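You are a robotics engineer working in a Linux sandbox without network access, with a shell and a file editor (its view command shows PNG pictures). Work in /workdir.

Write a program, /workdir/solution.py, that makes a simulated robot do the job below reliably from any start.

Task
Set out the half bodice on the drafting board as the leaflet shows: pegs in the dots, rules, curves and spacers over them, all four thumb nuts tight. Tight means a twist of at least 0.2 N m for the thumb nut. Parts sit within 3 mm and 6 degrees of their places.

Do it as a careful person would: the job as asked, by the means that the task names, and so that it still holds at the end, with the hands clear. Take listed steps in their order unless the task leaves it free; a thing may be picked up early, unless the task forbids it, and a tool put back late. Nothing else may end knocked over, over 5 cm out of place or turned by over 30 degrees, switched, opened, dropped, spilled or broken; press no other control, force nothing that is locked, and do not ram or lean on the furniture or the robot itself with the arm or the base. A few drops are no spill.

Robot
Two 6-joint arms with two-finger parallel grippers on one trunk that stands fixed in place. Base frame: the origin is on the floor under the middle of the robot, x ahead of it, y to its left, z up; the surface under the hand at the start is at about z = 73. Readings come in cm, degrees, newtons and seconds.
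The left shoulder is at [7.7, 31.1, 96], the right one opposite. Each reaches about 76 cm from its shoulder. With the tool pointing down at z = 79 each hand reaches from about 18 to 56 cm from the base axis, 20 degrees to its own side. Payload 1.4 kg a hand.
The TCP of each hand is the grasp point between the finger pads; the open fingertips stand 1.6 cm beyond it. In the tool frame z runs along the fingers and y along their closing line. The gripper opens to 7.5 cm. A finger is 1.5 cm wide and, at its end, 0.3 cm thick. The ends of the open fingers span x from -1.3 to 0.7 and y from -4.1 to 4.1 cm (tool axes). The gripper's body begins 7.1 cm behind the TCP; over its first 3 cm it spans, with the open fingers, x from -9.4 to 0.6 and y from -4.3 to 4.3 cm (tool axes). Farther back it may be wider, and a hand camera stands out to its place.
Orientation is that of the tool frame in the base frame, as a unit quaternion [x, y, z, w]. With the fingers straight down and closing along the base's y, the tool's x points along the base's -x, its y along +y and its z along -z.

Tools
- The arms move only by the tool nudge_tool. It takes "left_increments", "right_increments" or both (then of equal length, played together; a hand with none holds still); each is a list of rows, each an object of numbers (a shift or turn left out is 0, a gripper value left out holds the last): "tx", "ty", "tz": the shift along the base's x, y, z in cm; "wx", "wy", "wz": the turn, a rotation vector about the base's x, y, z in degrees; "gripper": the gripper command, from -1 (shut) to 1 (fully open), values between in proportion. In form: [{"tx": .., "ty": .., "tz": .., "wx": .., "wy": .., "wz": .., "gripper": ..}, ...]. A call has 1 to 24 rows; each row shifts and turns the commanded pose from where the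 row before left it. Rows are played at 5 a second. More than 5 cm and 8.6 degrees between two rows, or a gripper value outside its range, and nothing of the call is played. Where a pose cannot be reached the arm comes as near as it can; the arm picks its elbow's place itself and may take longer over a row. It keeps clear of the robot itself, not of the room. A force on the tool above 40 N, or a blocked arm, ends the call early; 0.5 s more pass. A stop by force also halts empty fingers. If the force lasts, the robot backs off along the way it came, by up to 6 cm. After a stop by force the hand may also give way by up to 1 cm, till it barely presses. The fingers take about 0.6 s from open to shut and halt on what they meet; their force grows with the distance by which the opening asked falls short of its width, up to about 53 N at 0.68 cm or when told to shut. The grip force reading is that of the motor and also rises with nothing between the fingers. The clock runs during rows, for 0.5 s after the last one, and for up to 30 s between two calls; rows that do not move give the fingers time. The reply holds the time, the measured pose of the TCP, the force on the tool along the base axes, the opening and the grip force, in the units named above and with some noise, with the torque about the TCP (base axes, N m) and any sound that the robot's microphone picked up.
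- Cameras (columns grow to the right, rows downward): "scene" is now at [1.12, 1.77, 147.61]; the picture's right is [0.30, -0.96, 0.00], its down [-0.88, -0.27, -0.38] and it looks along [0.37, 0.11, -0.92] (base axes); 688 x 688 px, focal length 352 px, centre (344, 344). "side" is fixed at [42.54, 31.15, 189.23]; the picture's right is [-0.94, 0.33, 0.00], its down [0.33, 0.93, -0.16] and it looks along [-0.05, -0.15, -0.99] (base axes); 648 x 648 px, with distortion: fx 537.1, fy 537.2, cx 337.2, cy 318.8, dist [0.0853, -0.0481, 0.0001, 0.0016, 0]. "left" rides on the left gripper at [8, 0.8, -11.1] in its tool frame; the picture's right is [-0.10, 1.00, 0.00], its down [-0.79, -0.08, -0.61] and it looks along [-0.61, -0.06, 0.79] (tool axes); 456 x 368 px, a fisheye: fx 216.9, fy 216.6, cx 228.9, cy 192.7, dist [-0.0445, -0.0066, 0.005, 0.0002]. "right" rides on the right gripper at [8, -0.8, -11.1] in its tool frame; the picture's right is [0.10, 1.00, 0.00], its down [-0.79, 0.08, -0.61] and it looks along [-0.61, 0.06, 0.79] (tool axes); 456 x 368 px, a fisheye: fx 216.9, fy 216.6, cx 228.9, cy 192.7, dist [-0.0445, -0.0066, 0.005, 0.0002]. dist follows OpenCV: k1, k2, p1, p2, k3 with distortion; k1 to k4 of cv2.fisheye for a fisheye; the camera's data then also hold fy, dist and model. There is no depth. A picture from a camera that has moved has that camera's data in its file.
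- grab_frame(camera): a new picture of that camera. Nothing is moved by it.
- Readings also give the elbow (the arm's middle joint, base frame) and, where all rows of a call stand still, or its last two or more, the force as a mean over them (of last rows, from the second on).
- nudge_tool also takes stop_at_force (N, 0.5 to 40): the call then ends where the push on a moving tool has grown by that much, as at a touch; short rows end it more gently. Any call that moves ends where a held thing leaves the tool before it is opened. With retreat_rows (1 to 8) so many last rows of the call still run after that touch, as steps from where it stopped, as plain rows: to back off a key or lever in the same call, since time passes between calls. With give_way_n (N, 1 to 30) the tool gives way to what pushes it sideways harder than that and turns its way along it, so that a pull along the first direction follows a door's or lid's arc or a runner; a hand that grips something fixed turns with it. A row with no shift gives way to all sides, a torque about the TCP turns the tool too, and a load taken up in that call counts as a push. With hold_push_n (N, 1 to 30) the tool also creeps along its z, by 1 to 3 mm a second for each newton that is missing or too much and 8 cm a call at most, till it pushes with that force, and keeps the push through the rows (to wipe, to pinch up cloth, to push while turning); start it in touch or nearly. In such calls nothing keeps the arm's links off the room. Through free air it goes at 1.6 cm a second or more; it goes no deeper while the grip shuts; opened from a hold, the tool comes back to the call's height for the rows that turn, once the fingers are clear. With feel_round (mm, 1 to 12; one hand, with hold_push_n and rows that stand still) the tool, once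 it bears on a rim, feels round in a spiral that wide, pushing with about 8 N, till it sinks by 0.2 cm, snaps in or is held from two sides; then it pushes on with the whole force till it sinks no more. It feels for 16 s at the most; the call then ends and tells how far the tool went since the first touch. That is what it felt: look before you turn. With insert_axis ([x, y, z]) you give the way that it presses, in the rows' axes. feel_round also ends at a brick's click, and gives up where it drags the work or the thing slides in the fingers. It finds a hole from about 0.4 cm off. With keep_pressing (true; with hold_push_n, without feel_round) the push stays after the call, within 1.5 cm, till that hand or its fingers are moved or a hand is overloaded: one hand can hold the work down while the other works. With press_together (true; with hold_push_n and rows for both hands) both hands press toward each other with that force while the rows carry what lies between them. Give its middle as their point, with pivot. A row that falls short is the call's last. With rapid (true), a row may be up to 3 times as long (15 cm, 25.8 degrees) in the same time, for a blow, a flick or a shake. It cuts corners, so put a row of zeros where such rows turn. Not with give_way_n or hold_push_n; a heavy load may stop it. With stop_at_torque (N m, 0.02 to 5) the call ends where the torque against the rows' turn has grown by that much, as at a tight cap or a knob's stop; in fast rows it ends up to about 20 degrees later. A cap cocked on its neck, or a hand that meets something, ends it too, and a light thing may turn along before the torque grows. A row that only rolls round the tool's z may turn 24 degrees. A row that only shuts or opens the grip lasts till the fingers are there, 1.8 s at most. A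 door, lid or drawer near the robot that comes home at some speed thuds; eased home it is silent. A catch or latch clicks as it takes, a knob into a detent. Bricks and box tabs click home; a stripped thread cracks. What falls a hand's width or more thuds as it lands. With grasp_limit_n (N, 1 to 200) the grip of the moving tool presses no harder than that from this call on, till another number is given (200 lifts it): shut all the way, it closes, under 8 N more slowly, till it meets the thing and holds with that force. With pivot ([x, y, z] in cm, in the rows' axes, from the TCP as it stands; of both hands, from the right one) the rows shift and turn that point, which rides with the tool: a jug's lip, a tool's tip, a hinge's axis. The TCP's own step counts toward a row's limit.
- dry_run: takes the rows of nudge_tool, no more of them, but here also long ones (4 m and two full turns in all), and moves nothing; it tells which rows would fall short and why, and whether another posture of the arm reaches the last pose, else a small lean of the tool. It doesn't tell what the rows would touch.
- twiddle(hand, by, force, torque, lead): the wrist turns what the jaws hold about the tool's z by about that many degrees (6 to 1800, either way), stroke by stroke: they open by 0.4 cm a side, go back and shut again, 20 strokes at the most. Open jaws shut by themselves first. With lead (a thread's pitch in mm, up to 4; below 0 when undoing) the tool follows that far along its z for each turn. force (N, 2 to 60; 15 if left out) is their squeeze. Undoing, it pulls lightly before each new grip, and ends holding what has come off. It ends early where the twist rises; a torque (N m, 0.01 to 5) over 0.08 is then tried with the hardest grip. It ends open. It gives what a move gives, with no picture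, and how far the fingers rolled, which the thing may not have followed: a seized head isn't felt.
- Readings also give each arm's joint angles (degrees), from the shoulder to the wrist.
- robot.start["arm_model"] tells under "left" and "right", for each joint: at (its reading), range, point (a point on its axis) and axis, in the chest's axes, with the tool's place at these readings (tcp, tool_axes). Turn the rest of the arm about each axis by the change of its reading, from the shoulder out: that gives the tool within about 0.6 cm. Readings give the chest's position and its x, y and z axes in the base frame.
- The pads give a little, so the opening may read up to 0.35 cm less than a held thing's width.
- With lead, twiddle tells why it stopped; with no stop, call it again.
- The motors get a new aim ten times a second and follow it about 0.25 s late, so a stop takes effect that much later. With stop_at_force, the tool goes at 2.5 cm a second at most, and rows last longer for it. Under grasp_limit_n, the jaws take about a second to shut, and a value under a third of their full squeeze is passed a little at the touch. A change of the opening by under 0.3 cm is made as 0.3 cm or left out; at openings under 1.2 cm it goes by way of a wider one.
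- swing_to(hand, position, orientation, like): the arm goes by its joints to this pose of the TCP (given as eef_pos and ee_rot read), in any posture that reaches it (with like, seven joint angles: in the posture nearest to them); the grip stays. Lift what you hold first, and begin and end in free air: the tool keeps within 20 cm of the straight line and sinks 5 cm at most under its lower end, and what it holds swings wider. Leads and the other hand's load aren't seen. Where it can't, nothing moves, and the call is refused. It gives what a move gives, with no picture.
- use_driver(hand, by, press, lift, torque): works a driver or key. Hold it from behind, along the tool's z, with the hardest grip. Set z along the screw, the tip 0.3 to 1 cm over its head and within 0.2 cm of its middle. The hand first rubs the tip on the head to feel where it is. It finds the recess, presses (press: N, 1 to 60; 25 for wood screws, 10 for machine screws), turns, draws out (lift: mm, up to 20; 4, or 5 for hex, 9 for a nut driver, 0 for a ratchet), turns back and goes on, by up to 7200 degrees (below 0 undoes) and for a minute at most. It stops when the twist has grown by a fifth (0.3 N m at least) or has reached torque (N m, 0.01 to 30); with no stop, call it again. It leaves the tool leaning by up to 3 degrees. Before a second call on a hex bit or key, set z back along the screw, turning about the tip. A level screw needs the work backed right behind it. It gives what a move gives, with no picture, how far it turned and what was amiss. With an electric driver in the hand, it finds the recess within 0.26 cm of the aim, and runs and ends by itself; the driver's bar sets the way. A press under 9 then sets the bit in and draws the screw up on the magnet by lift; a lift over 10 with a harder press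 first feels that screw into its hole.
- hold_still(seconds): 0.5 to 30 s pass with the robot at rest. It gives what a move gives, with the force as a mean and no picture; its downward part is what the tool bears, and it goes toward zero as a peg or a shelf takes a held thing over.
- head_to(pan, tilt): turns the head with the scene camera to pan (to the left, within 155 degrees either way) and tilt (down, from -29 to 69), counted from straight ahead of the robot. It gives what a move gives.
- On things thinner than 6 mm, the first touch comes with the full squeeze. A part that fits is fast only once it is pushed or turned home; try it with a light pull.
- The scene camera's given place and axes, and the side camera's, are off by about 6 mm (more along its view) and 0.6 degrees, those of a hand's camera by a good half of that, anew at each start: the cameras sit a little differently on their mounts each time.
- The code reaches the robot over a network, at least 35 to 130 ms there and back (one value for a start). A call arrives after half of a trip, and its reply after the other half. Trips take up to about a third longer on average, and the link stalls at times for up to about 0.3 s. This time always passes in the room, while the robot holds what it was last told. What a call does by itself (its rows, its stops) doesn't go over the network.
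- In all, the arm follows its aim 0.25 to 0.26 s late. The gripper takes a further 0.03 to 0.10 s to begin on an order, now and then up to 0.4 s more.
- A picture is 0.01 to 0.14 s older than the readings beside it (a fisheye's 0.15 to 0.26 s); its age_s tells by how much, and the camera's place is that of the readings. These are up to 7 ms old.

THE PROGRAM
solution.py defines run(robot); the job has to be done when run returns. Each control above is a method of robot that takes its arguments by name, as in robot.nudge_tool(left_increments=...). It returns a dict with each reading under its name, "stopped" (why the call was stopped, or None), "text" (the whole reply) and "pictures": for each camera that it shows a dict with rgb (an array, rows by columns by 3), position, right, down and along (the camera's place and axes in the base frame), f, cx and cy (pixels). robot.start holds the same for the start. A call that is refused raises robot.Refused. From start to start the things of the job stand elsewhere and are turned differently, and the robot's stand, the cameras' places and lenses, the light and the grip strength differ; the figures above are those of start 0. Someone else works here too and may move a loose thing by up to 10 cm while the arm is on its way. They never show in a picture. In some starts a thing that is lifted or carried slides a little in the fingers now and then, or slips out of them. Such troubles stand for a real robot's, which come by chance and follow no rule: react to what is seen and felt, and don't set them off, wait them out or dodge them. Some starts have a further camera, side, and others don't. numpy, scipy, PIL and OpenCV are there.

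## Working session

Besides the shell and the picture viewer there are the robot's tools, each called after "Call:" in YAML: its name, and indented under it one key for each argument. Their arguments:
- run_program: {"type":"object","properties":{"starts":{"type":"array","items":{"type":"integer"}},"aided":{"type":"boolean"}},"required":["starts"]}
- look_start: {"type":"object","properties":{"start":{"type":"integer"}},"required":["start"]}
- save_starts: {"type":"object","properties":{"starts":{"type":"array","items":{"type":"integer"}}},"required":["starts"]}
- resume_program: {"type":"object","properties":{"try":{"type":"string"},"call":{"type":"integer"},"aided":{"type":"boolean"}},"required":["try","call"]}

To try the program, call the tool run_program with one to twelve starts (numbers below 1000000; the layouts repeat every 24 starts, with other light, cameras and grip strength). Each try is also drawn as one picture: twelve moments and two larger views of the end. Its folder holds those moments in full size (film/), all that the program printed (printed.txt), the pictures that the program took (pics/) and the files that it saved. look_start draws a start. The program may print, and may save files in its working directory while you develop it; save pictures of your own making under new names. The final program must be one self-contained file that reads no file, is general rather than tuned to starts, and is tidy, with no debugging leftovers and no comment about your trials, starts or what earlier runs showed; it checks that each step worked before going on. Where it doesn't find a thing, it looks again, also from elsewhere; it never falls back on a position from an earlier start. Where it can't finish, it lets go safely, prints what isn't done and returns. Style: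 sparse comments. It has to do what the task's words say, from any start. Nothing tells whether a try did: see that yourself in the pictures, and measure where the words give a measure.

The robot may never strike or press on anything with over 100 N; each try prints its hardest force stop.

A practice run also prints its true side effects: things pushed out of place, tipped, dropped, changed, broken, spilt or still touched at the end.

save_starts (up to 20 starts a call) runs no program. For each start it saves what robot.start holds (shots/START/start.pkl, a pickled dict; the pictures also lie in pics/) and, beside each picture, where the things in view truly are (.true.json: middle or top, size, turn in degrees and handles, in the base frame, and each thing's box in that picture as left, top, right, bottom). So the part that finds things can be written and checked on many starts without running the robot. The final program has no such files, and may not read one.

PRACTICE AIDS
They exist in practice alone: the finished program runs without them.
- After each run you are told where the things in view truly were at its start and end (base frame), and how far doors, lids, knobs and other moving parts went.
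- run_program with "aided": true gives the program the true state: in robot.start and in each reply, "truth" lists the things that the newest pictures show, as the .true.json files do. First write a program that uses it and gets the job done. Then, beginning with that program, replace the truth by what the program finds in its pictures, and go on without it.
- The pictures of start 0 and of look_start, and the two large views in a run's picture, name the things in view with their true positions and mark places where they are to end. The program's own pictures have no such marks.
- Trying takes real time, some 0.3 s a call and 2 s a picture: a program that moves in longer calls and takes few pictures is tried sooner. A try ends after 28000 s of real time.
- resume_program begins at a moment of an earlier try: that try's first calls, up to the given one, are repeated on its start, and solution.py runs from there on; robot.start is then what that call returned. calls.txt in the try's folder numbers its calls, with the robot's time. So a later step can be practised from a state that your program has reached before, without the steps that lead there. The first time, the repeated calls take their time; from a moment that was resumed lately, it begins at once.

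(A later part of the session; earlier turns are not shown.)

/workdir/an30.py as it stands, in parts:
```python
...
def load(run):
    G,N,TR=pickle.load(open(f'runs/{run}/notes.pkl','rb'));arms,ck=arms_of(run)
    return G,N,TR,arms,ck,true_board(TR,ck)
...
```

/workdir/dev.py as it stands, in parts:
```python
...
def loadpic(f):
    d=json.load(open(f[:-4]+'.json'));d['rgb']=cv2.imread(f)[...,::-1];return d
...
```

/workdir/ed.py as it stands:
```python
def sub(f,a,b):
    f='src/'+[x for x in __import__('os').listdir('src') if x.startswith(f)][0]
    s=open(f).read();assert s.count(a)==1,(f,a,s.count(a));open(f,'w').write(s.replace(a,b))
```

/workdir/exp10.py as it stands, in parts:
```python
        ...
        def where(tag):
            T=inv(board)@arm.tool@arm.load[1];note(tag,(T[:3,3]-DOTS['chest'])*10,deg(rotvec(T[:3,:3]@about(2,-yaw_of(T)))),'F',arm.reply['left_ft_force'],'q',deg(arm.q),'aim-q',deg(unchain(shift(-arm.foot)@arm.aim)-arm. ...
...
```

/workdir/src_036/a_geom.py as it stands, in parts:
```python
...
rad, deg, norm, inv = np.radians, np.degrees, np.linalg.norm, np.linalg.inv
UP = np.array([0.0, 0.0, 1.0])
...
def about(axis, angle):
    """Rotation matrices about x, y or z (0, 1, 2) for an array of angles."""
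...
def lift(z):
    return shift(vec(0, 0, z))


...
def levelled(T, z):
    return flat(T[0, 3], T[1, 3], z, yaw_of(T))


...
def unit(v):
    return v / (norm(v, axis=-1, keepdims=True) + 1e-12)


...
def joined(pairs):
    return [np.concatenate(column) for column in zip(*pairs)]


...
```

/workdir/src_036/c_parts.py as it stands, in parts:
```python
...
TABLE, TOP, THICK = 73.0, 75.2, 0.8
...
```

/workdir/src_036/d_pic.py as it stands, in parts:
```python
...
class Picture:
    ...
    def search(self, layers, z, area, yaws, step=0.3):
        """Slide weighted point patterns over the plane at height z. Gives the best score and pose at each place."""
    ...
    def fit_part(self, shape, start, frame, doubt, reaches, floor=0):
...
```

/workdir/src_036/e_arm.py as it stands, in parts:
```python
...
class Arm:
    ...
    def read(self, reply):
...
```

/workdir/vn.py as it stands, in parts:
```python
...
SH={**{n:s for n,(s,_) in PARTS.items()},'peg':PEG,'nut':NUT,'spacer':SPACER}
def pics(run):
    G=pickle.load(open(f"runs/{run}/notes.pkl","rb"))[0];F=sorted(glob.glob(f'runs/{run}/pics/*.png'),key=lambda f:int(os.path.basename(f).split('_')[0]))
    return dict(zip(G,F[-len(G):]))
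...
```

View /workdir/v/b.png

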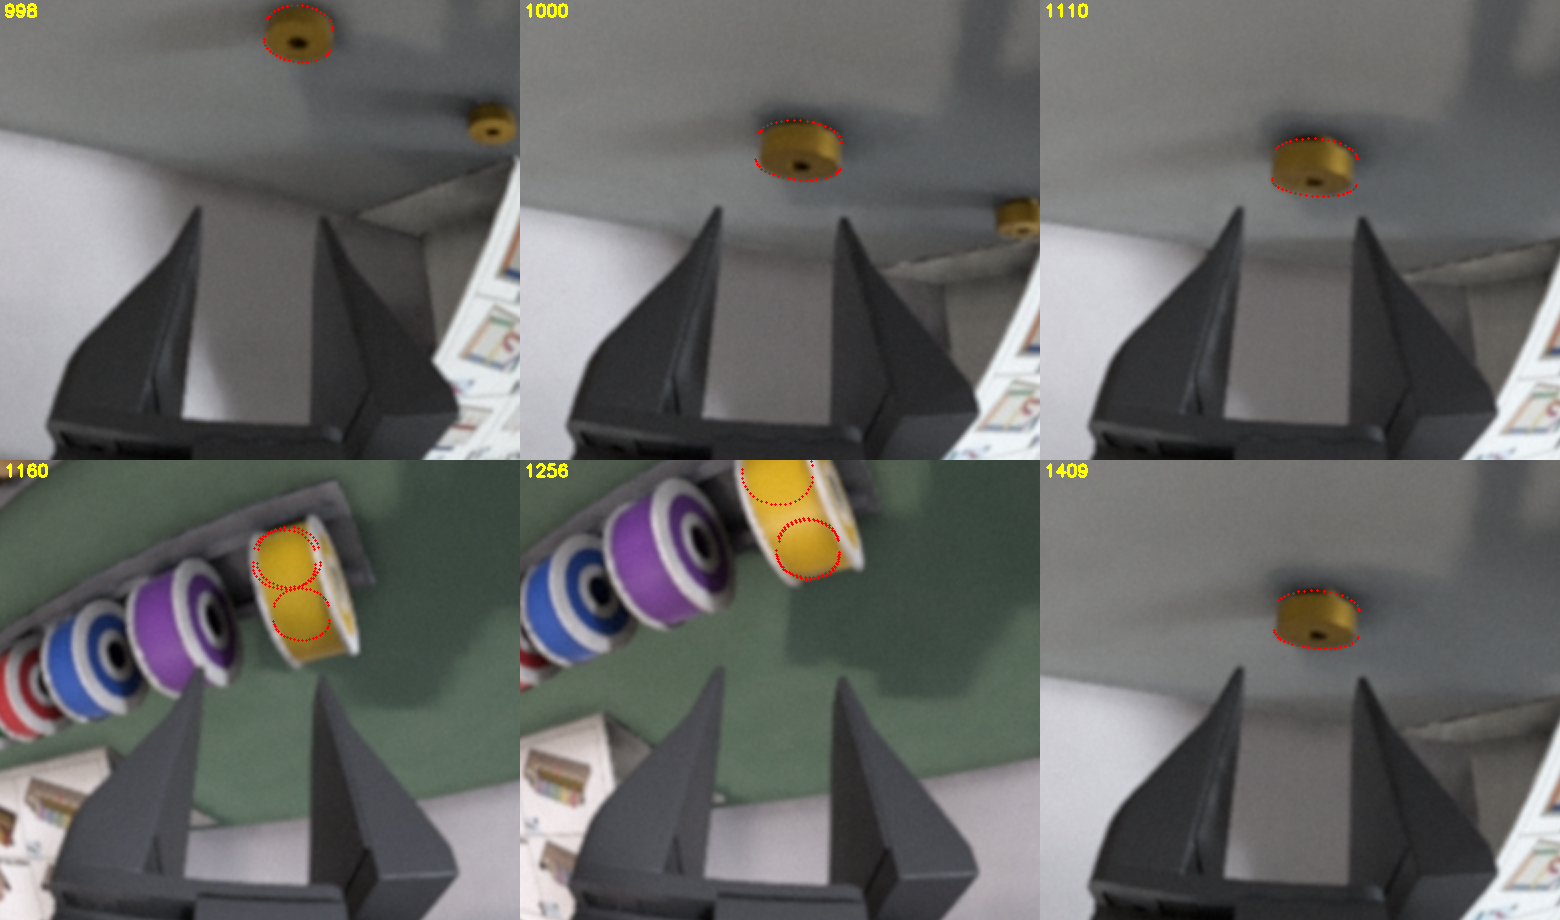

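View /workdir/v/a.png

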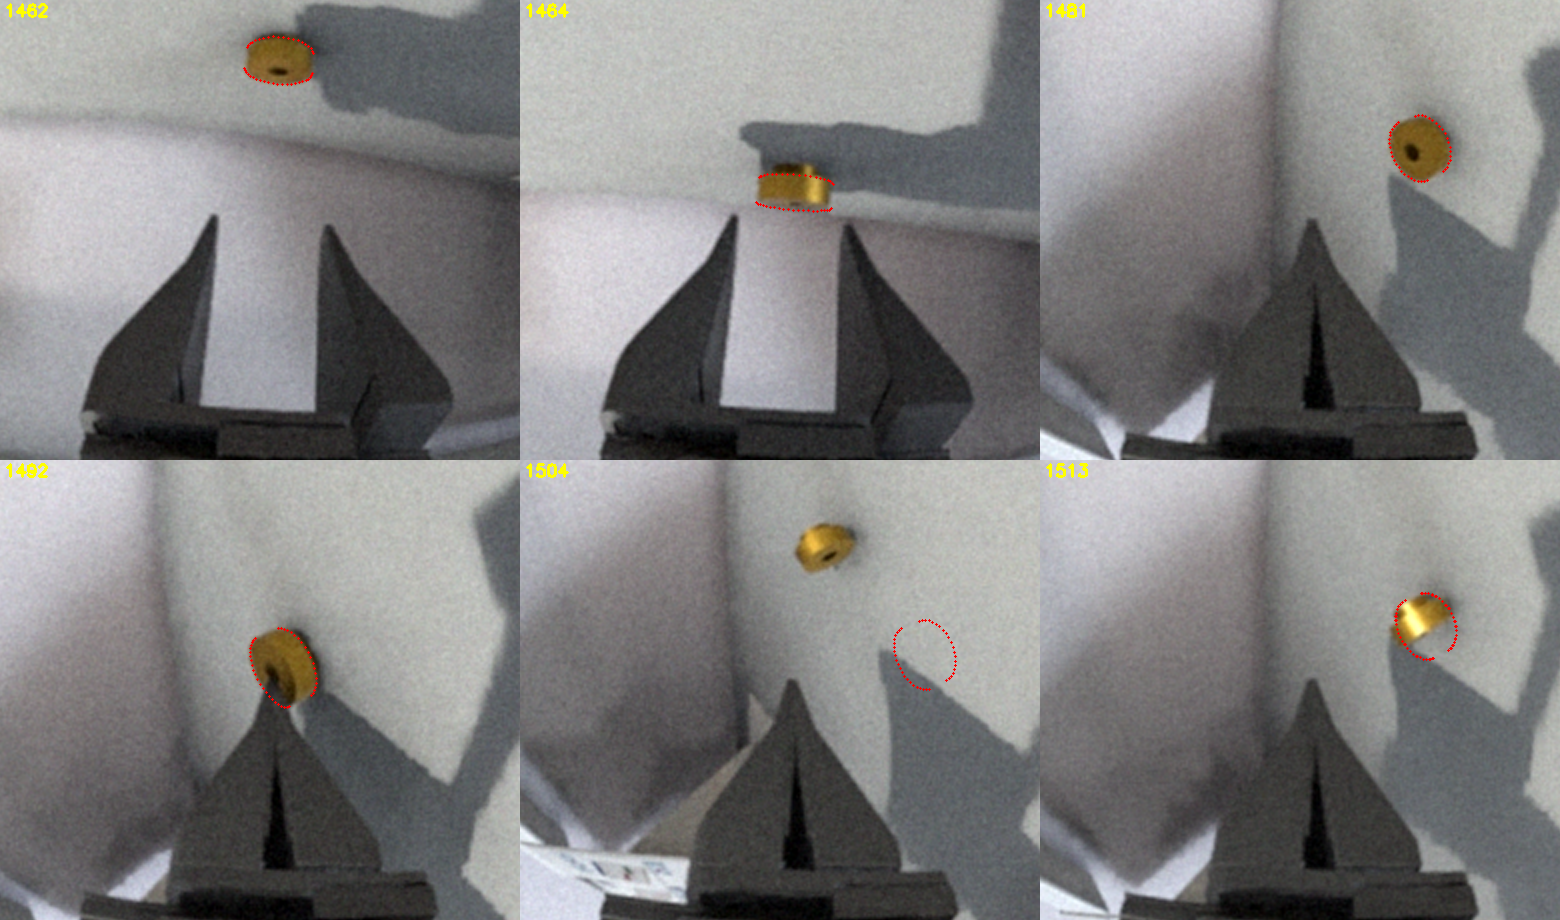

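```bash
cd /workdir && cat > an52.py <<'E'
import re,glob,numpy as np
rows=[]
for d in sorted(glob.glob('runs/03[34567]_start*')):
    try: L=open(d+'/notes.txt').read().split('PLAN ')
    except: continue
    for blk in L[1:]:
        m=re.match(r'the (thumb nut|spacer).* (left|right) (seat|relay) \S+ tilt (\S+) \[([^\]]*)\]',blk)
        if not m or float(m[4])<34 or m[1]!='thumb nut': continue
        s=re.findall(r'sight #(\d+) \w+ (\S+) \d+ moved \[([^\]]*)\]',blk.split(' grip ')[0])
        g=re.search(r'grip \w+ over (\S+) off \[([^\]]*)\] width (\S+)',blk);h=re.search(r'held #(\d+) \w+ (\S+) \S+ \[\d\] moved \[([^\]]*)\]',blk)
        print(d[5:],m[2][0],m[4][:2],'el',m[5].split()[2],' '.join('#%s %s(%s)'%(a,b,c.split()[0]) for a,b,c in s),'|',g and (g[1],g[2].split()[0],g[3]),'|',h and (h[1],h[2],h[3].split()))
E
python3 an52.py; cat src/b_kin.py
```

```text
034_start49 r 35 el 58. #1127 0.95(3.53) #1129 0.96(1.54) #1132 0.96(-0.13) #1135 0.96(-1.41) | ('-0.05', '1.39', '2.58') | ('1144', '0.73', ['1.83', '0.2', '-0.24'])
034_start51 r 48 el 45. #1216 0.35(-2.79) #1216 0.42(-1.95) | None | None
034_start51 r 48 el 45. #1224 0.42(-4.41) #1224 0.47(-1.88) | None | None
034_start51 r 48 el 45. #1247 0.35(-4.42) #1247 0.33(-2.1) | None | None
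034_start51 r 48 el 45. #1267 0.35(-2.49) #1267 0.38(-1.59) | None | None
034_start52 r 42 el 70. #1189 0.89(1.5) #1191 0.93(-0.06) | ('-0.11', '0.67', '2.61') | ('1200', '0.81', ['1.33', '0.11', '-0.19'])
034_start52 r 42 el 55. #1277 0.84(1.76) #1279 0.93(2.02) | ('-0.14', '0.57', '2.68') | ('1287', '0.78', ['1.58', '0.31', '-0.27'])
034_start52 r 48 el 41. #1414 0.89(4.65) #1416 0.65(-2.14) #1419 0.85(5.11) #1422 0.93(-2.) #1425 0.91(1.72) | ('-0.21', '-1.25', '2.68') | ('1438', '0.68', ['0.91', '0.18', '-0.22'])
034_start53 r 35 el 57. #1027 0.82(4.31) #1029 0.87(-0.25) | ('-0.10', '0.2', '2.67') | ('1037', '0.65', ['2.02', '-0.21', '-0.18'])
034_start53 r 42 el 61. #1115 0.82(4.37) #1117 0.93(0.01) #1120 0.67(-5.04) #1123 0.91(4.13) | ('-0.18', '0.07', '2.67') | ('1132', '0.73', ['2.25', '0.14', '-0.31'])
034_start55 l 35 el 85. #1086 0.75(0.48) #1088 0.78(-0.01) #1091 0.85(-0.25) | ('-0.10', '1.02', '2.66') | ('1101', '0.84', ['1.24', '0.26', '-0.26'])
034_start55 r 42 el 68. #1180 0.95(0.04) #1182 0.85(0.56) #1185 0.98(0.65) | ('-0.15', '-0.76', '2.59') | ('1193', '0.77', ['1.85', '-0.08', '-0.35'])
034_start56 r 42 el 56. #1043 0.95(2.05) #1045 0.93(-2.49) #1048 0.96(1.24) | ('-0.31', '0.61', '2.66') | ('1058', '0.78', ['0.34', '-0.32', '-0.12'])
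034_start56 r 48 el 40. #1139 0.95(2.75) #1141 0.85(-1.97) #1144 0.80(-1.18) #1147 0.87(0.23) | ('-0.35', '1.99', '2.57') | ('1157', '0.63', ['-0.21', '0.03', '-0.01'])
034_start57 r 35 el 60. #1171 0.91(1.6) #1173 0.71(-2.46) #1176 0.78(0.82) | ('-0.28', '0.12', '2.60') | ('1185', '0.81', ['0.31', '-0.31', '-0.11'])
034_start57 l 42 el 56. #1247 0.00(0.) | None | None
034_start60 r 42 el 86. #1065 0.95(0.76) #1067 0.87(0.24) | ('-0.12', '0.78', '2.64') | ('1075', '0.73', ['1.32', '0.06', '-0.16'])
036_start50 r 54 el 34. #144 0.98(6.06) #146 0.76(0.11) #149 0.73(0.09) | ('-0.07', '-1.65', '2.55') | ('162', '0.81', ['0.36', '-0.13', '-0.43'])
037_start72 r 54 el 60. #1103 0.91(-1.4) #1105 0.69(2.67) #1108 0.67(-0.58) #1111 0.67(0.03) | ('-0.24', '2.08', '2.66') | ('1121', '0.82', ['-0.23', '-0.02', '-0.26'])
037_start74 r 35 el 67. #985 0.84(1.01) #987 0.89(0.77) | ('-0.03', '1.55', '2.70') | ('995', '0.73', ['2.16', '0.07', '-0.26'])
037_start74 r 42 el 68. #1117 0.85(1.38) #1119 0.89(2.82) #1122 0.82(-0.61) #1125 0.96(-1.18) #1128 0.91(0.08) | ('-0.04', '0.12', '2.60') | ('1138', '0.75', ['2.22', '-0.29', '-0.26'])
037_start74 r 42 el 68. #1281 0.85(0.5) #1283 0.96(0.57) #1286 0.96(0.81) #1289 0.84(0.11) #1292 0.84(0.26) | ('-0.11', '1.54', '2.66') | ('1302', '0.50', ['0.62', '0.19', '-0.23'])
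037_start74 r 54 el 35. #1462 0.73(-0.62) #1464 0.55(-1.92) | ('-0.13', '1.01', '0.00') | None
037_start75 r 48 el 33. #1769 0.82(1.6) #1771 0.91(0.14) #1774 0.80(1.24) | ('-0.31', '2.29', '2.64') | ('1787', '0.63', ['-0.32', '0.07', '-0.06'])
037_start78 r 42 el 71. #914 0.93(2.12) #916 0.95(1.32) | ('-0.14', '1.32', '2.69') | ('924', '0.65', ['1.9', '0.08', '-0.36'])
037_start78 r 42 el 64. #993 0.96(2.74) #995 0.87(0.63) | ('-0.10', '1.2', '2.61') | ('1004', '0.84', ['2.2', '0.', '-0.42'])
037_start78 r 54 el 62. #1076 0.95(1.44) #1078 0.78(3.59) #1081 0.78(-1.08) #1084 0.75(-1.22) #1087 0.75(-0.02) | ('-0.17', '1.85', '2.57') | ('1097', '0.81', ['0.09', '-0.09', '-0.45'])
037_start85 r 35 el 56. #1162 0.93(4.8) #1164 0.95(-2.68) #1167 0.85(-0.65) #1170 0.87(0.22) | ('-0.31', '3.06', '2.60') | ('1179', '0.75', ['-1.62', '0.03', '0.12'])
037_start86 r 42 el 65. #1130 0.96(1.74) #1132 0.84(-2.46) #1135 0.80(0.36) #1138 0.85(1.46) #1141 0.80(-0.97) | ('-0.25', '2.32', '2.58') | ('1150', '0.71', ['-0.26', '0.15', '0.02'])
037_start87 r 35 el 65. #1138 0.82(-1.12) #1140 0.91(1.1) | ('-0.20', '1.11', '2.61') | ('1151', '0.89', ['0.07', '0.14', '-0.15'])
037_start88 r 48 el 69. #1048 0.89(0.12) #1050 0.84(1.73) #1053 0.78(0.25) #1056 0.85(-0.73) #1059 0.78(0.68) | ('-0.09', '0.86', '2.68') | ('1070', '0.47', ['1.4', '0.02', '-0.37'])
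037_start93 r 42 el 69. #998 0.82(1.52) #1000 0.47(-3.93) | None | None
037_start93 l 42 el 62. #1010 0.98(3.25) #1012 0.89(0.28) #1015 0.95(0.26) | ('-0.10', '1.45', '2.66') | ('1025', '0.67', ['1.39', '0.37', '-0.3'])
037_start93 r 42 el 69. #1097 0.64(0.49) #1099 0.45(-3.2) | None | None
037_start93 r 42 el 69. #1108 0.56(0.61) #1110 0.44(-3.69) | None | None
037_start93 r 42 el 69. #1407 0.56(0.28) #1409 0.51(-3.22) #1412 0.51(-1.08) #1415 0.53(1.32) #1418 0.44(-0.03) | None | None
037_start93 r 42 el 69. #1427 0.62(0.88) #1429 0.51(-3.62) #1432 0.42(-0.58) | None | None
037_start94 r 48 el 70. #1128 0.89(-0.65) #1130 0.85(0.68) #1133 0.84(0.12) | ('-0.30', '-1.65', '2.57') | ('1142', '0.53', ['0.87', '-0.3', '-0.28'])
037_start95 r 48 el 56. #1141 0.91(0.4) #1143 0.82(-1.02) #1146 0.76(1.78) | ('-0.14', '5.57', '2.59') | ('1156', '0.60', ['-0.02', '0.24', '-0.18'])
# ---------------------------------------------------------------- the robot's build
# Joints: heading, shoulder, elbow, wrist pitch, wrist roll, spin.

SHOULDER, UPPER, FORE, WRIST, HAND = np.array(
    [[2.0, 0, 0], [0, 0, 26.4], [-6.0, 0, 24.5], [0, 0, 7.4], [4.46, 0, 16.6]])
LOW, HIGH = rad([-125, -50, 26, -83, -65, -114]), rad([125, 108, 162, 85, 65, 114])
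LEAST_BEND = rad(11)
STIFFNESS = np.array([8000, 8000, 8000, 1000, 1000, 1000])  # N cm/rad
BACKLASH = rad([0.175, 0.08, 0.03, 0.07, 0.09, 0.09])
FRICTION = rad([0.37, 1.1, 0.65, 0.6, 0.6, 0.55]) + BACKLASH
PLATE_X, PLATE_Y, PLATE_Z = 16.4, 41.5, (84.0, 86.2)
TIP_FRONT, TIP_BACK, TIP_Z = 0.65, -0.6, 1.6
# A finger's sections: z, the x of its back edge, its thickness.
FINGER = [(1.6, -0.6, 0.25), (1.0, -1.1, 0.33), (0.3, -1.8, 0.42), (-0.5, -2.5, 0.53), (-1.3, -3.3, 0.65),
          (-2.5, -4.4, 1.1), (-4.2, -6.0, 1.7), (-7.0, -9.4, 2.5)]


def chain(q):
    """Joint axes, joint places and tool pose, from the foot of the arm."""
    R1 = about(2, q[..., 0])
    R2, R3, R4 = (R1 @ about(1, q[..., 1:k].sum(-1)) for k in (2, 3, 4))
    R5 = R4 @ about(0, q[..., 4])
    R6 = R5 @ about(2, q[..., 5])
    p2 = move(R1, SHOULDER)
    p3 = p2 + move(R2, UPPER)
    p4 = p3 + move(R3, FORE)
    p5 = p4 + move(R4, WRIST)
    axes = np.stack([R1[..., 2], R1[..., 1], R1[..., 1], R1[..., 1], R4[..., 0], R5[..., 2]], -2)
    return axes, np.stack([0 * p2, p2, p3, p4, p5, p5], -2), pose(R6, p5 + move(R6, HAND))


def jacobian(q, points):
    """How points given in the tool's frame move with each joint: points x 3 x 6."""
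    axes, places, T = chain(q)
    return np.swapaxes(np.cross(axes, apply(T, points)[:, None] - places), 1, 2)


def unchain(T):
    R = T[..., :3, :3]
    w = T[..., :3, 3] - move(R, HAND)
    heading = np.arctan2(w[..., 1], w[..., 0])
    L = about(2, -heading) @ R
    roll = -np.arcsin(np.clip(L[..., 1, 2], -1, 1))
    pitch = np.arctan2(L[..., 0, 2], L[..., 2, 2]) % (2 * np.pi)
    spin = np.arctan2(L[..., 1, 0], L[..., 1, 1])
    x = np.hypot(w[..., 0], w[..., 1]) - SHOULDER[0] - WRIST[2] * np.sin(pitch)
    z = w[..., 2] - WRIST[2] * np.cos(pitch)
    a, b = norm(UPPER), norm(FORE)
    bend = np.arccos(np.clip((x * x + z * z - a * a - b * b) / (2 * a * b), -1, np.cos(LEAST_BEND)))
    shoulder = np.arctan2(x, z) - np.arctan2(b * np.sin(bend), a + b * np.cos(bend))
    elbow = bend - np.arctan2(FORE[0], FORE[2])
    return np.stack([heading, shoulder, elbow, pitch - shoulder - elbow, roll, spin], -1)


def slack(q):
    """Degrees left to the nearest joint limit."""
    return deg(np.minimum(q - LOW, HIGH - q).min(-1))


def finger_points(opening, sections=FINGER, sides=(-1, 1)):
    return np.array([(x, side * (opening / 2 + y), z) for z, back, thick in sections for side in sides
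                     for y in (0, thick) for x in np.linspace(TIP_FRONT, back, 3 if z > -1 else 5)])


def lowest_corner(T, opening):
    """The height of the lowest corner of the fingertips, for a tool pose."""
    return apply(T, finger_points(opening, FINGER[:1]))[..., 2].min(-1)


def off_plate(X, under=-np.inf):
    """How far each set of points keeps from the plate that the arms stand on."""
    x, y, z = np.moveaxis(X, -1, 0)
    return np.where(z > under, np.max([x - PLATE_X, np.abs(y) - PLATE_Y, z - PLATE_Z[1]], 0), np.inf).min(-1)


def grid(*axes):
    return np.stack(np.meshgrid(*axes, indexing="ij"), -1).reshape(-1, len(axes)).astype(float)


HOUSING = grid(np.linspace(-9.4, 0.6, 5), np.linspace(-4.3, 4.3, 4), (-7.1, -10))
CAMERA = grid((-1.5, 1.5), (-1.5, 0, 1.5), (0, 1.5, 3)) @ about(1, rad(142.3)).T + (8, 0, -11.1)
BODY = np.vstack([HOUSING, CAMERA, grid((-8, -1), (-3.5, 3.5), (-16, -24)), vec((6, 3.5, 1), 0, (-13, -13.5, -14))])
```

```bash
cd /workdir && cat > an53.py <<'E'
from vn import *
import re
cases=[]
for d in sorted(glob.glob('runs/03[467]_start*')):
    run=d[5:];L=open(d+'/notes.txt').read().split('PLAN ')
    try: N=pickle.load(open(f'runs/{run}/notes.pkl','rb'))[1];P=pics(run)
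    except: continue
    for blk in L[1:]:
        m=re.match(r'the (thumb nut|spacer).* (left|right) (seat|relay) \S+ tilt (\S+) \[([^\]]*)\]',blk)
        if not m or float(m[4])<34 or m[1]!=sys.argv[1]: continue
        nums=sorted(set(int(x) for x in re.findall(r'sight #(\d+)',blk.split(' grip ')[0].split('TROUBLE')[0])))
        seq=[]
        for n in nums:
            tag,_,place,op,name,T=[x for x in N if x[1]==n and x[0]=='sight'][0]
            p=Picture(loadpic(P[n]));p.place=place;p.open=cv2.imdecode(op,0);seq.append((p,T,SH[name]))
        if len(seq)>1: cases.append((run,m[4][:2],seq))
for dz in (0.03,0.1,0.3):
    sd=[];sh=[];print('dz',dz)
    for run,tilt,seq in cases:
        T0=levelled(seq[0][1],73 if seq[0][1][2,3]<74 else TOP);out=[]
        for p,_,shape in seq:
            T,share,count=p.fit_part(shape,T0,T0@lift(shape.height),(rad(0.2),rad(0.2),1e-4,0.4,0.4,dz),(6,4,2.5,1.5),T0[2,3]-.1)
            way=unit((T0[:3,3]-p.place[:3,3])*(1,1,0));out.append(((T-T0)[:3,3]@way*10,(T-T0)[2,3]*10,share))
        out=np.array(out);sd.append(out[:,0]-out[:,0].mean());sh.append(out[1:,2])
        if run[4:] in('start93','start74','start52','start53'): print(run,tilt,' '.join('(%.1f %.1f %.2f)'%tuple(o) for o in out))
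    print('scatter',np.concatenate(sd).std(),'share',np.percentile(np.concatenate(sh),(0,5,20,50)))
E
python3 an53.py 'thumb nut'; python3 an53.py spacer | grep -E "dz|scatter"
```

```text
dz 0.03
034_start52 42 (-0.0 -0.1 0.85) (0.0 -0.1 0.93)
034_start52 42 (-0.0 -0.1 0.85) (2.2 -0.0 0.93)
034_start52 48 (-0.2 -0.2 0.87) (-2.1 -0.3 0.71) (3.2 0.1 0.84) (0.7 -0.3 0.87) (2.7 -0.1 0.89)
034_start53 35 (-0.0 -0.0 0.82) (-0.3 -0.1 0.87)
034_start53 42 (-0.1 0.0 0.84) (0.0 0.0 0.93) (-5.0 -0.2 0.67) (-0.8 0.1 0.91)
037_start74 35 (-0.0 -0.1 0.84) (1.2 -0.0 0.89)
037_start74 42 (0.0 -0.1 0.84) (2.9 0.0 0.85) (2.2 0.1 0.82) (1.1 0.1 0.95) (1.3 0.1 0.89)
037_start74 42 (0.0 -0.1 0.85) (1.0 -0.2 0.96) (1.5 -0.1 0.89) (1.6 0.1 0.82) (2.0 -0.1 0.87)
037_start74 54 (0.1 -0.1 0.73) (-1.9 -0.1 0.58)
037_start93 42 (-0.1 -0.2 0.82) (-4.2 -0.0 0.47)
037_start93 42 (-0.0 -0.1 0.98) (-0.5 -0.1 0.87) (-0.3 -0.0 0.95)
037_start93 42 (0.1 -0.1 0.64) (-3.2 -0.1 0.45)
037_start93 42 (-0.2 -0.1 0.60) (-3.6 -0.1 0.45)
037_start93 42 (0.0 -0.1 0.56) (-3.2 -0.0 0.53) (-4.4 -0.0 0.51) (-2.9 -0.1 0.51) (-2.3 -0.2 0.49)
037_start93 42 (-0.0 -0.1 0.65) (-3.3 -0.1 0.55) (-4.3 -0.0 0.49)
scatter 1.162472469532465 share [0.45 0.49 0.71 0.84]
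dz 0.1
034_start52 42 (0.5 -0.5 0.89) (0.6 -0.4 0.91)
034_start52 42 (0.9 -0.9 0.87) (2.3 -0.1 0.93)
034_start52 48 (1.7 -1.4 0.96) (1.4 -1.2 0.87) (2.7 0.2 0.84) (3.1 -1.2 0.96) (3.8 -0.5 0.93)
034_start53 35 (0.1 -0.1 0.82) (-0.0 -0.3 0.89)
034_start53 42 (-0.2 0.2 0.85) (-0.2 0.1 0.93) (-2.5 -1.5 0.80) (-1.1 0.2 0.91)
037_start74 35 (0.7 -0.7 0.85) (1.4 -0.2 0.89)
037_start74 42 (1.2 -1.0 0.85) (2.7 0.1 0.91) (1.8 0.2 0.82) (0.7 0.3 0.96) (0.8 0.3 0.89)
037_start74 42 (1.2 -1.1 0.89) (2.0 -0.6 0.95) (1.8 -0.2 0.93) (1.2 0.2 0.85) (2.4 -0.3 0.87)
037_start74 54 (1.9 -0.9 0.85) (1.3 -0.9 0.53)
037_start93 42 (1.4 -1.4 0.89) (-2.0 -0.9 0.45)
037_start93 42 (0.9 -0.9 0.98) (0.4 -0.5 0.89) (-0.1 -0.1 0.95)
037_start93 42 (1.9 -1.7 0.84) (1.9 -1.9 0.69)
037_start93 42 (1.2 -1.2 0.73) (1.4 -2.2 0.78)
037_start93 42 (1.5 -1.4 0.80) (0.4 -1.3 0.60) (-1.3 -1.1 0.49) (1.4 -1.6 0.76) (0.8 -1.1 0.62)
037_start93 42 (1.6 -1.7 0.82) (1.1 -1.9 0.67) (-2.2 -0.7 0.51)
scatter 0.6811793654203575 share [0.45 0.58 0.75 0.85]
dz 0.3
034_start52 42 (0.9 -0.8 0.87) (0.9 -0.5 0.91)
034_start52 42 (2.2 -2.0 0.93) (2.4 -0.1 0.95)
034_start52 48 (3.2 -2.4 0.96) (3.2 -1.7 0.84) (2.5 0.3 0.80) (3.7 -1.4 0.95) (4.0 -0.6 0.91)
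034_start53 35 (0.0 -0.1 0.82) (0.1 -0.3 0.89)
034_start53 42 (-0.4 0.3 0.80) (-0.3 0.2 0.95) (-0.9 -2.2 0.85) (-1.2 0.2 0.89)
037_start74 35 (1.6 -1.5 0.85) (1.6 -0.2 0.89)
037_start74 42 (2.5 -2.0 0.87) (2.4 0.2 0.93) (1.5 0.4 0.85) (0.5 0.4 0.95) (0.6 0.4 0.89)
037_start74 42 (2.4 -2.0 0.91) (2.2 -0.7 0.95) (2.0 -0.3 0.91) (0.9 0.3 0.84) (2.5 -0.3 0.85)
037_start74 54 (4.3 -2.0 0.95) (-1.5 -2.0 0.44)
037_start93 42 (3.2 -3.0 0.89) (3.6 -3.0 0.82)
037_start93 42 (1.9 -1.7 0.98) (0.7 -0.6 0.89) (0.0 -0.2 0.95)
037_start93 42 (4.0 -3.5 0.89) (4.0 -2.7 0.80)
037_start93 42 (4.4 -4.0 0.84) (3.5 -3.1 0.82)
037_start93 42 (4.3 -3.7 0.89) (4.0 -2.6 0.76) (4.3 -3.0 0.84) (3.7 -2.5 0.91) (4.0 -2.2 0.87)
037_start93 42 (3.6 -3.4 0.87) (3.5 -2.9 0.80) (4.0 -2.9 0.82)
scatter 0.6552631755370107 share [0.25 0.7  0.8  0.87]
dz 0.03
scatter 0.558857155517222 share [0.   0.55 0.69 0.85]
dz 0.1
scatter 0.6019046089265023 share [0.   0.55 0.73 0.85]
dz 0.3
scatter 0.8556840518008381 share [0.   0.54 0.74 0.83]
```

```bash
cd /workdir && python3 - <<'E'
from ed import sub
sub('c','''        return self.outline + np.outer(np.where(wall, self.collar, self.height), UP), self.ways
''','''        X, D = self.outline + np.outer(np.where(wall, self.collar, self.height), UP), self.ways
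        if self.round and norm(eye[:2]) > eye[2]:
            z = np.outer(np.linspace(self.collar, self.height, 6)[1:-1], UP)
            turn = np.arccos(self.width / 2 / max(norm(eye[:2]), self.width))
            flanks = [about(2, side * turn) @ unit(eye * (1, 1, 0)) * self.width / 2 for side in (1, -1)]
            return joined([(X, D), (z + flanks[0], 0 * z + UP), (z + flanks[1], 0 * z - UP)])
        return X, D
''')
E
sed -i 's/for dz in (0.03,0.1,0.3)/for dz in (0.1,0.2,0.3)/' an53.py
python3 an53.py 'thumb nut'; python3 an53.py spacer | grep -E "dz|scatter"
```

```text
dz 0.1
034_start52 42 (0.6 -0.6 0.86) (0.6 -0.4 0.92)
034_start52 42 (1.1 -1.1 0.92) (2.4 -0.1 0.95)
034_start52 48 (1.5 -1.3 0.94) (2.3 -1.4 0.84) (2.9 0.2 0.86) (3.1 -1.1 0.95) (3.8 -0.5 0.92)
034_start53 35 (0.1 -0.1 0.82) (0.3 -0.4 0.89)
034_start53 42 (-0.1 0.1 0.84) (0.1 0.0 0.94) (-1.5 -1.9 0.87) (-0.6 -0.0 0.92)
037_start74 35 (0.7 -0.7 0.85) (1.3 -0.1 0.89)
037_start74 42 (1.5 -1.3 0.89) (2.6 0.1 0.90) (1.7 0.3 0.81) (1.0 0.2 0.97) (1.0 0.2 0.89)
037_start74 42 (1.3 -1.1 0.90) (2.4 -0.7 0.94) (2.2 -0.4 0.87) (1.9 -0.0 0.86) (2.8 -0.4 0.86)
037_start74 54 (3.1 -1.4 0.94) (3.1 -1.1 0.57)
037_start93 42 (1.2 -1.3 0.84) (0.9 -1.9 0.65)
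037_start93 42 (0.7 -0.7 0.98) (0.9 -0.7 0.90) (0.4 -0.3 0.95)
037_start93 42 (1.7 -1.6 0.84) (2.8 -2.2 0.83)
037_start93 42 (1.7 -1.6 0.81) (2.2 -2.5 0.84)
037_start93 42 (1.4 -1.4 0.81) (2.5 -2.0 0.76) (2.1 -2.2 0.70) (2.8 -2.1 0.90) (2.7 -1.8 0.83)
037_start93 42 (1.7 -1.7 0.81) (2.5 -2.5 0.81) (-0.7 -1.2 0.54)
scatter 0.5362393276984303 share [0.54 0.69 0.79 0.87]
dz 0.2
034_start52 42 (1.0 -0.9 0.86) (0.8 -0.5 0.90)
034_start52 42 (1.9 -1.8 0.92) (2.4 -0.1 0.94)
034_start52 48 (2.5 -2.0 0.97) (2.9 -1.6 0.87) (2.9 0.2 0.86) (3.6 -1.3 0.95) (3.9 -0.5 0.92)
034_start53 35 (0.1 -0.1 0.82) (0.5 -0.6 0.89)
034_start53 42 (-0.2 0.2 0.83) (0.2 -0.0 0.94) (-0.8 -2.3 0.87) (-0.6 -0.0 0.92)
037_start74 35 (1.3 -1.3 0.85) (1.5 -0.2 0.89)
037_start74 42 (2.5 -2.0 0.89) (2.5 0.2 0.92) (1.5 0.4 0.83) (0.9 0.2 0.95) (0.8 0.3 0.87)
037_start74 42 (2.1 -1.7 0.92) (2.6 -0.8 0.94) (2.3 -0.4 0.87) (1.9 -0.0 0.86) (2.9 -0.4 0.87)
037_start74 54 (4.6 -2.1 0.94) (2.4 -2.5 0.46)
037_start93 42 (2.8 -2.7 0.90) (3.1 -2.8 0.81)
037_start93 42 (1.3 -1.2 0.97) (1.2 -0.8 0.90) (0.3 -0.3 0.94)
037_start93 42 (3.4 -3.0 0.90) (3.8 -2.7 0.83)
037_start93 42 (3.7 -3.4 0.86) (3.2 -2.9 0.84)
037_start93 42 (3.0 -2.8 0.90) (3.7 -2.5 0.81) (4.3 -3.0 0.83) (3.8 -2.5 0.92) (4.0 -2.2 0.89)
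037_start93 42 (3.1 -3.0 0.86) (3.6 -2.9 0.81) (3.7 -2.8 0.83)
scatter 0.4912764002427941 share [0.46 0.75 0.81 0.87]
dz 0.3
034_start52 42 (1.2 -1.0 0.86) (0.9 -0.5 0.92)
034_start52 42 (2.4 -2.1 0.94) (2.4 -0.1 0.94)
034_start52 48 (2.8 -2.1 0.97) (3.1 -1.7 0.87) (2.8 0.2 0.83) (3.7 -1.4 0.97) (4.0 -0.6 0.92)
034_start53 35 (0.0 -0.1 0.82) (0.4 -0.5 0.89)
034_start53 42 (-0.1 0.1 0.81) (0.1 -0.0 0.94) (-0.6 -2.3 0.87) (-0.6 -0.0 0.92)
037_start74 35 (1.6 -1.5 0.85) (1.4 -0.2 0.89)
037_start74 42 (2.8 -2.3 0.87) (2.4 0.2 0.94) (1.4 0.4 0.83) (0.9 0.2 0.95) (0.9 0.2 0.87)
037_start74 42 (2.7 -2.2 0.92) (2.6 -0.8 0.95) (2.3 -0.4 0.89) (1.9 -0.0 0.87) (3.0 -0.5 0.87)
037_start74 54 (4.9 -2.3 0.94) (2.9 -2.6 0.44)
037_start93 42 (3.3 -3.1 0.89) (3.4 -3.0 0.81)
037_start93 42 (1.5 -1.4 0.98) (1.3 -0.9 0.90) (0.5 -0.4 0.95)
037_start93 42 (3.9 -3.4 0.89) (3.9 -2.7 0.83)
037_start93 42 (4.3 -3.9 0.89) (3.5 -3.1 0.84)
037_start93 42 (3.8 -3.3 0.90) (4.0 -2.6 0.79) (4.6 -3.1 0.84) (3.9 -2.6 0.90) (4.3 -2.3 0.86)
037_start93 42 (3.5 -3.3 0.87) (3.8 -3.0 0.83) (3.9 -2.8 0.83)
scatter 0.5567518535867975 share [0.32 0.75 0.81 0.87]
dz 0.1
scatter 0.5883704375914506 share [0.   0.58 0.73 0.87]
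dz 0.2
scatter 0.6459069587015414 share [0.   0.59 0.73 0.86]
dz 0.3
scatter 0.7620688702337515 share [0.   0.6  0.73 0.86]
```

```bash
cd /workdir && tail -30 runs/036_start50/solution.py | cut -c1-220; cat an50.py | head -30; python3 - <<'E'
import pickle
s=pickle.load(open('/workdir/shots/2/start.pkl','rb'))
print(s['arm_model']['right']['range'])
E
```

```text
def restore(cls,robot,blob):
    calls,d=pickle.loads(zlib.decompress(base64.b64decode(blob)));CLOCK['calls']=calls
    job=cls.__new__(cls);job.__dict__.update(d['job']);job.letdowns=[(SHAPES[a],b) for a,b in job.letdowns];job.robot=robot;job.things=[];job.arms=[]
    for t in d['things']:
        x=Thing(t['name'],SHAPES[t['name']]);x.__dict__.update(t);x.place=None if x.place is None else STEPS[x.place];job.things.append(x)
    for a in d['arms']:
        x=Arm.__new__(Arm);x.astray=False;x.__dict__.update(a);x.robot=robot;x.reply=robot.start
        x.load=a['load'] and (job.things[a['load'][0]],a['load'][1]);job.arms.append(x)
    return job
def keep(job):
    checkpoint(job);pickle.dump(CKS,open('cks.pkl','wb'));pickle.dump((GRABS,NOTES,TRUTHS),open('notes.pkl','wb'))
BLOB='eJzNWXs8lNn/n8y4pDZqVbq5VFu27YIum/CcZ1EqTNiivkuMMWYmY4YxFFaRyqVRypRSyT2XUFQo5kyp6CJttqIkty33IZFL8Xvmou/vtd91eX2/Xvva84fH8z5v57zfz/mcz+c8jwDCqdcLcOJm5u/P0+ISSGw3T549T0t8QyMxnXlcAoPiwsEunnRnCs9sEpfgwmJh97OYXm7uPisdyC
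def run(robot):
    robot=Spy(robot);j=restore(Job,robot,BLOB)
    try:
        arm=j.arms[1];j.take_stock()
        far=max(j.loose(NUT),key=lambda t:norm(t.pose[:2,3]-arm.foot[:2]))
        h=rad(3)
        for r in (67,68.5,69.3,69.7,70,70.5):
            T=flat(*(arm.foot[:2]+r*np.array([np.cos(h),np.sin(h)])),TABLE+2,h)@hand_over(rad(54))
            if r==67: j.travel(arm,lift(5)@T,3.76)
            arm.line(lift(2)@T,rest=0);arm.line(T,rest=3)
            note('reach',r,deg(arm.solve(T)).round(1),deg(arm.q).round(1),(arm.tool-T)[:3,3]*10,arm.reply['right_ft_force'])
        arm.line(lift(6)@T)
        others=[t for t in j.loose(NUT) if t is not far]
        for t in others: t.shape=SPACER;t.name='spacer'
        leg,thing=j.choose(STEPS[-1]);note('leg',leg.kind,leg.cost)
        j.bring(STEPS[-1]);arm.look();j.scene()
    except Exception: note('EXC',traceback.format_exc())
    keep(j)
from an47 import *
for run in sys.argv[1:]:
    C=pickle.load(open(f'runs/{run}/cks.pkl','rb'))
    j,c=jobat(run)
    nuts=[t for t in j.things if t.name=='nut' and t.pose is not None];far=max(nuts,key=lambda t:min(norm(t.pose[:2,3]-a.foot[:2]) for a in j.arms))
    k=0
    for place in STEPS[:-1]:
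        th=[t for t in j.loose(place.shape) if t is not far][0];th.place=place;th.pose=j.board@place.pose
    p0=far.pose.copy()
    for extra in (0,1,2,3):
        a=j.arms[1];far.pose=shift(extra*unit((p0[:3,3]-a.foot)*(1,1,0)))@p0;s='';t0=time.time()
        for k in range(3):
            leg,th=j.choose(STEPS[-1])
            if leg is None: s+='NONE';break
            s+='%s %s %.0f t%.0f e%.0f->%s; '%(leg.arm.hand[0],leg.kind,leg.cost,deg(lean_of(leg.grip@pose(about(1,np.pi)))),deg(leg.arm.solve(leg.start@leg.grip))[2],leg.end[:2,3].round());th.pose=leg.end
            if leg.kind=='seat': break
        print(run,'%.1f'%(norm(p0[:2,3]-a.foot[:2])+extra),s,'%.0fs'%(time.time()-t0),flush=True)
[[-148.0, 173.0], [-88.0, 118.0], [0.0, 0.0], [2.0, 175.0], [-88.0, 88.0], [2.0, 178.0], [-118.0, 118.0]]
```

```bash
cd /workdir && for s in 72 87 88; do echo == $s; sed -n '/PLAN the thumb nut at the under point left seat/,$p' runs/037_start$s/notes.txt | grep -E "strokes|thread|dip|TROUBLE|tighten|confirm| cw " | awk '{ if ($4=="cw" && (++n%4)) next; print }' | cut -c1-200; done
```

```text
== 72
c1161 t2259 w4350 dip 0.37 0.37 [ 3.   -0.85] [-1.6, 3.0, 6.2]
c1162 t2262 w4364 thread 0.45 [1.03 0.78] [-2.1, 3.7, 5.5] [0.03, -0.16, 0.06]
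c1162 t2262 w4364 strokes left 20.00 95.00 [[-21.0, 13.0, 145.0, 31.0, 17.0, -66.0], [-48.0, 30.0, 120.0, 52.0, -1.0, 1.0]]
c1177 t2297 w4482 cw 377.56 [-0.02 -0.04  0.59] 2.65 [-3.2, 2.3, 3.3] [-0.05, -0.12, 0.09]
c1185 t2321 w4594 cw 750.69 [ 0.11 -0.17  0.52] 2.60 [-2.4, 2.8, 3.5] [-0.2, -0.08, 0.08]
c1193 t2346 w4707 cw 1123.25 [ 0.09 -0.13  0.51] 2.59 [-1.5, 0.1, 1.5] [0.16, 0.12, 0.1]
c1201 t2371 w4804 cw 1497.02 [ 0.17 -0.16  0.5 ] 2.59 [-3.2, 1.7, 3.2] [0.17, -0.14, 0.09]
c1209 t2397 w4923 cw 1871.80 [ 0.09 -0.12  0.54] 2.59 [-2.3, 3.2, 3.0] [-0.09, 0.03, 0.09]
c1217 t2428 w5057 cw 2246.67 [ 0.14 -0.15  0.56] 2.59 [-2.6, 2.5, 3.9] [-0.22, -0.06, 0.07]
c1225 t2459 w5179 cw 2621.55 [ 0.15 -0.17  0.52] 2.58 [-3.5, 2.8, 3.4] [-0.27, -0.12, 0.1]
c1233 t2491 w5321 cw 2996.10 [ 0.13 -0.13  0.49] 2.59 [-3.4, 1.5, 2.4] [0.05, -0.08, 0.11]
c1235 t2499 w5361 TROUBLE the nut does not get tight
c1240 t2512 w5371 strokes left 20.00 95.00 [[-21.0, 13.0, 145.0, 31.0, 17.0, -66.0], [-48.0, 30.0, 120.0, 52.0, -1.0, 1.0]]
c1252 t2547 w5483 cw 3372.15 [ 0.13 -0.18  0.52] 2.58 [-1.4, 2.2, 2.0] [0.12, 0.09, 0.1]
c1260 t2581 w5665 cw 3749.14 [ 0.11 -0.13  0.49] 2.68 [-2.2, 2.4, 3.3] [-0.15, -0.03, 0.13]
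c1268 t2615 w5834 cw 4125.59 [ 0.07 -0.08  0.51] 2.58 [-2.6, 3.7, 3.1] [-0.17, -0.12, 0.11]
c1283 t2649 w5951 tighten [0.2, 0.31, 0.38, 0.38, 0.44, 0.44, 0.54, 0.54]
c1287 t2653 w5954 confirm #1287 nut 0.76 38 False [ 1.91  0.99 -0.66] [-0.11  0.05  0.  ]
== 87
c1183 t2335 w4541 dip -0.04 -0.04 [-1.62 -1.1 ] [-1.1, 2.2, 8.8]
c1195 t2349 w4566 dip 0.01 0.01 [-0.1  -0.42] [-2.1, 2.9, 7.8]
c1204 t2358 w4580 dip 0.45 0.45 [ 0.94 -2.03] [-1.0, 1.9, 0.8]
c1205 t2360 w4593 thread 0.53 [-0.84  0.87] [-4.4, 3.8, 3.2] [0.04, -0.2, 0.1]
c1205 t2360 w4593 strokes left 20.00 80.00 [[-33.0, 18.0, 138.0, 31.0, 21.0, -72.0], [-52.0, 34.0, 111.0, 54.0, 6.0, -11.0]]
c1223 t2399 w4709 cw 318.50 [-0.16 -0.01  0.54] 2.69 [-3.5, 4.5, 2.9] [-0.17, -0.1, 0.08]
c1235 t2428 w4824 cw 632.45 [-0.1  -0.01  0.59] 2.58 [-3.4, 3.8, 3.1] [-0.23, -0.16, 0.09]
c1245 t2456 w4951 cw 947.62 [-0.06 -0.03  0.56] 2.58 [-3.4, 3.7, 1.5] [-0.1, -0.02, 0.08]
c1253 t2481 w5074 cw 1263.22 [-0.02 -0.06  0.49] 2.59 [-3.4, 3.6, 1.5] [-0.15, -0.04, 0.13]
c1261 t2506 w5181 cw 1578.77 [-0.03 -0.04  0.56] 2.59 [-3.9, 3.1, 1.8] [-0.17, -0.07, 0.09]
c1269 t2533 w5314 cw 1893.50 [-0.11  0.    0.55] 2.59 [-2.9, 3.1, 1.0] [-0.1, 0.08, 0.13]
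c1277 t2566 w5494 cw 2210.05 [-0.05 -0.01  0.56] 2.59 [-3.3, 4.0, 2.0] [-0.24, 0.03, 0.1]
c1287 t2600 w5649 cw 2526.03 [-0.1  -0.01  0.56] 2.59 [-2.6, 4.1, 2.3] [-0.1, 0.17, 0.06]
c1297 t2635 w5824 cw 2840.99 [-0.08  0.03  0.59] 2.59 [-2.0, 2.3, 2.5] [-0.05, 0.07, 0.12]
c1303 t2659 w5947 TROUBLE the nut does not get tight
c1308 t2672 w5956 strokes left 20.00 80.00 [[-33.0, 18.0, 138.0, 31.0, 21.0, -72.0], [-52.0, 34.0, 111.0, 54.0, 6.0, -11.0]]
c1316 t2691 w5982 cw 3157.14 [ 0.23 -0.25  0.29] 2.61 [-4.7, 2.8, 1.4] [-0.02, -0.1, 0.09]
c1324 t2723 w6140 cw 3474.47 [ 0.05 -0.09  0.45] 2.58 [-5.1, 4.8, 1.3] [-0.09, -0.16, 0.1]
c1332 t2755 w6308 cw 3789.94 [0.   0.02 0.48] 2.59 [-0.6, -0.3, -0.1] [-0.13, 0.04, -0.03]
c1345 t2773 w6383 tighten [0.13, 0.17, 0.22, 0.29, 0.28, 0.36, 0.38, 0.48, 0.45, 0.5, 0.58, 0.61]
c1349 t2777 w6387 confirm #1349 nut 0.75 41 True [-0.74 -0.53 -0.8 ] [-0.08 -0.03  0.  ]
== 88
c1099 t2167 w3513 dip -0.01 -0.01 [-1.   -0.07] [-2.4, 4.6, 7.9]
c1107 t2176 w3533 dip 0.03 0.03 [ 0.57 -0.24] [-2.3, 3.1, 6.3]
c1125 t2198 w3560 dip 0.08 0.08 [-1.26 -0.76] [-1.7, 2.7, 6.1]
c1126 t2200 w3570 thread 0.48 [-0.37  2.14] [-3.7, 5.6, 2.3] [0.16, -0.14, 0.09]
c1126 t2200 w3571 strokes left 20.00 80.00 [[-44.0, 22.0, 130.0, 28.0, 20.0, -77.0], [-59.0, 41.0, 97.0, 58.0, 6.0, -11.0]]
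c1140 t2233 w3665 cw 316.34 [-0.09 -0.07  0.6 ] 2.61 [-4.6, 4.8, 1.9] [-0.02, -0.01, 0.11]
c1148 t2256 w3751 cw 630.51 [-0.04 -0.08  0.54] 2.67 [-3.0, 4.9, 1.6] [-0.01, -0.1, 0.07]
c1156 t2278 w3841 cw 943.30 [-0.06 -0.08  0.44] 2.64 [-3.7, 5.5, 0.2] [0.09, -0.02, 0.08]
c1164 t2301 w3932 cw 1256.03 [-0.05 -0.07  0.52] 2.67 [-4.0, 4.9, 2.2] [0.0, -0.14, 0.13]
c1172 t2324 w4032 cw 1568.25 [-0.1  -0.    0.47] 2.60 [-2.6, 4.4, 0.5] [0.12, -0.07, 0.11]
c1180 t2349 w4135 cw 1880.84 [-0.1  -0.08  0.54] 2.60 [-3.5, 5.6, 2.0] [-0.2, -0.07, 0.09]
c1188 t2379 w4266 cw 2193.87 [-0.13 -0.04  0.49] 2.60 [-2.4, 5.7, 1.4] [-0.15, 0.16, 0.08]
c1196 t2409 w4415 cw 2508.44 [-0.13 -0.    0.54] 2.61 [-3.5, 5.8, 1.9] [-0.14, -0.02, 0.09]
c1204 t2440 w4596 cw 2822.91 [-0.05 -0.12  0.5 ] 2.59 [-4.1, 5.7, 1.6] [-0.22, -0.1, 0.1]
c1210 t2462 w4725 TROUBLE the nut does not get tight
c1216 t2477 w4736 strokes left 20.00 80.00 [[-44.0, 22.0, 130.0, 28.0, 20.0, -77.0], [-59.0, 41.0, 97.0, 58.0, 6.0, -11.0]]
c1224 t2496 w4769 cw 3135.73 [ 0.13 -0.31  0.4 ] 2.60 [-3.8, 4.9, 1.1] [-0.03, -0.04, 0.11]
c1232 t2525 w4904 cw 3398.80 [-0.18 -0.09  0.58] 2.68 [4.5, -2.3, 1.1] [-0.15, -0.07, -0.07]
c1247 t2544 w4997 tighten [0.1, 0.13, 0.1, 0.18, 0.27, 0.32, 0.37, 0.38, 0.45, 0.45, 0.49, 0.5, 0.56, 0.59]
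c1251 t2548 w5001 confirm #1251 nut 0.51 28 True [-0.76  0.81 -0.79] [ 0.04 -0.1  -0.  ]
```

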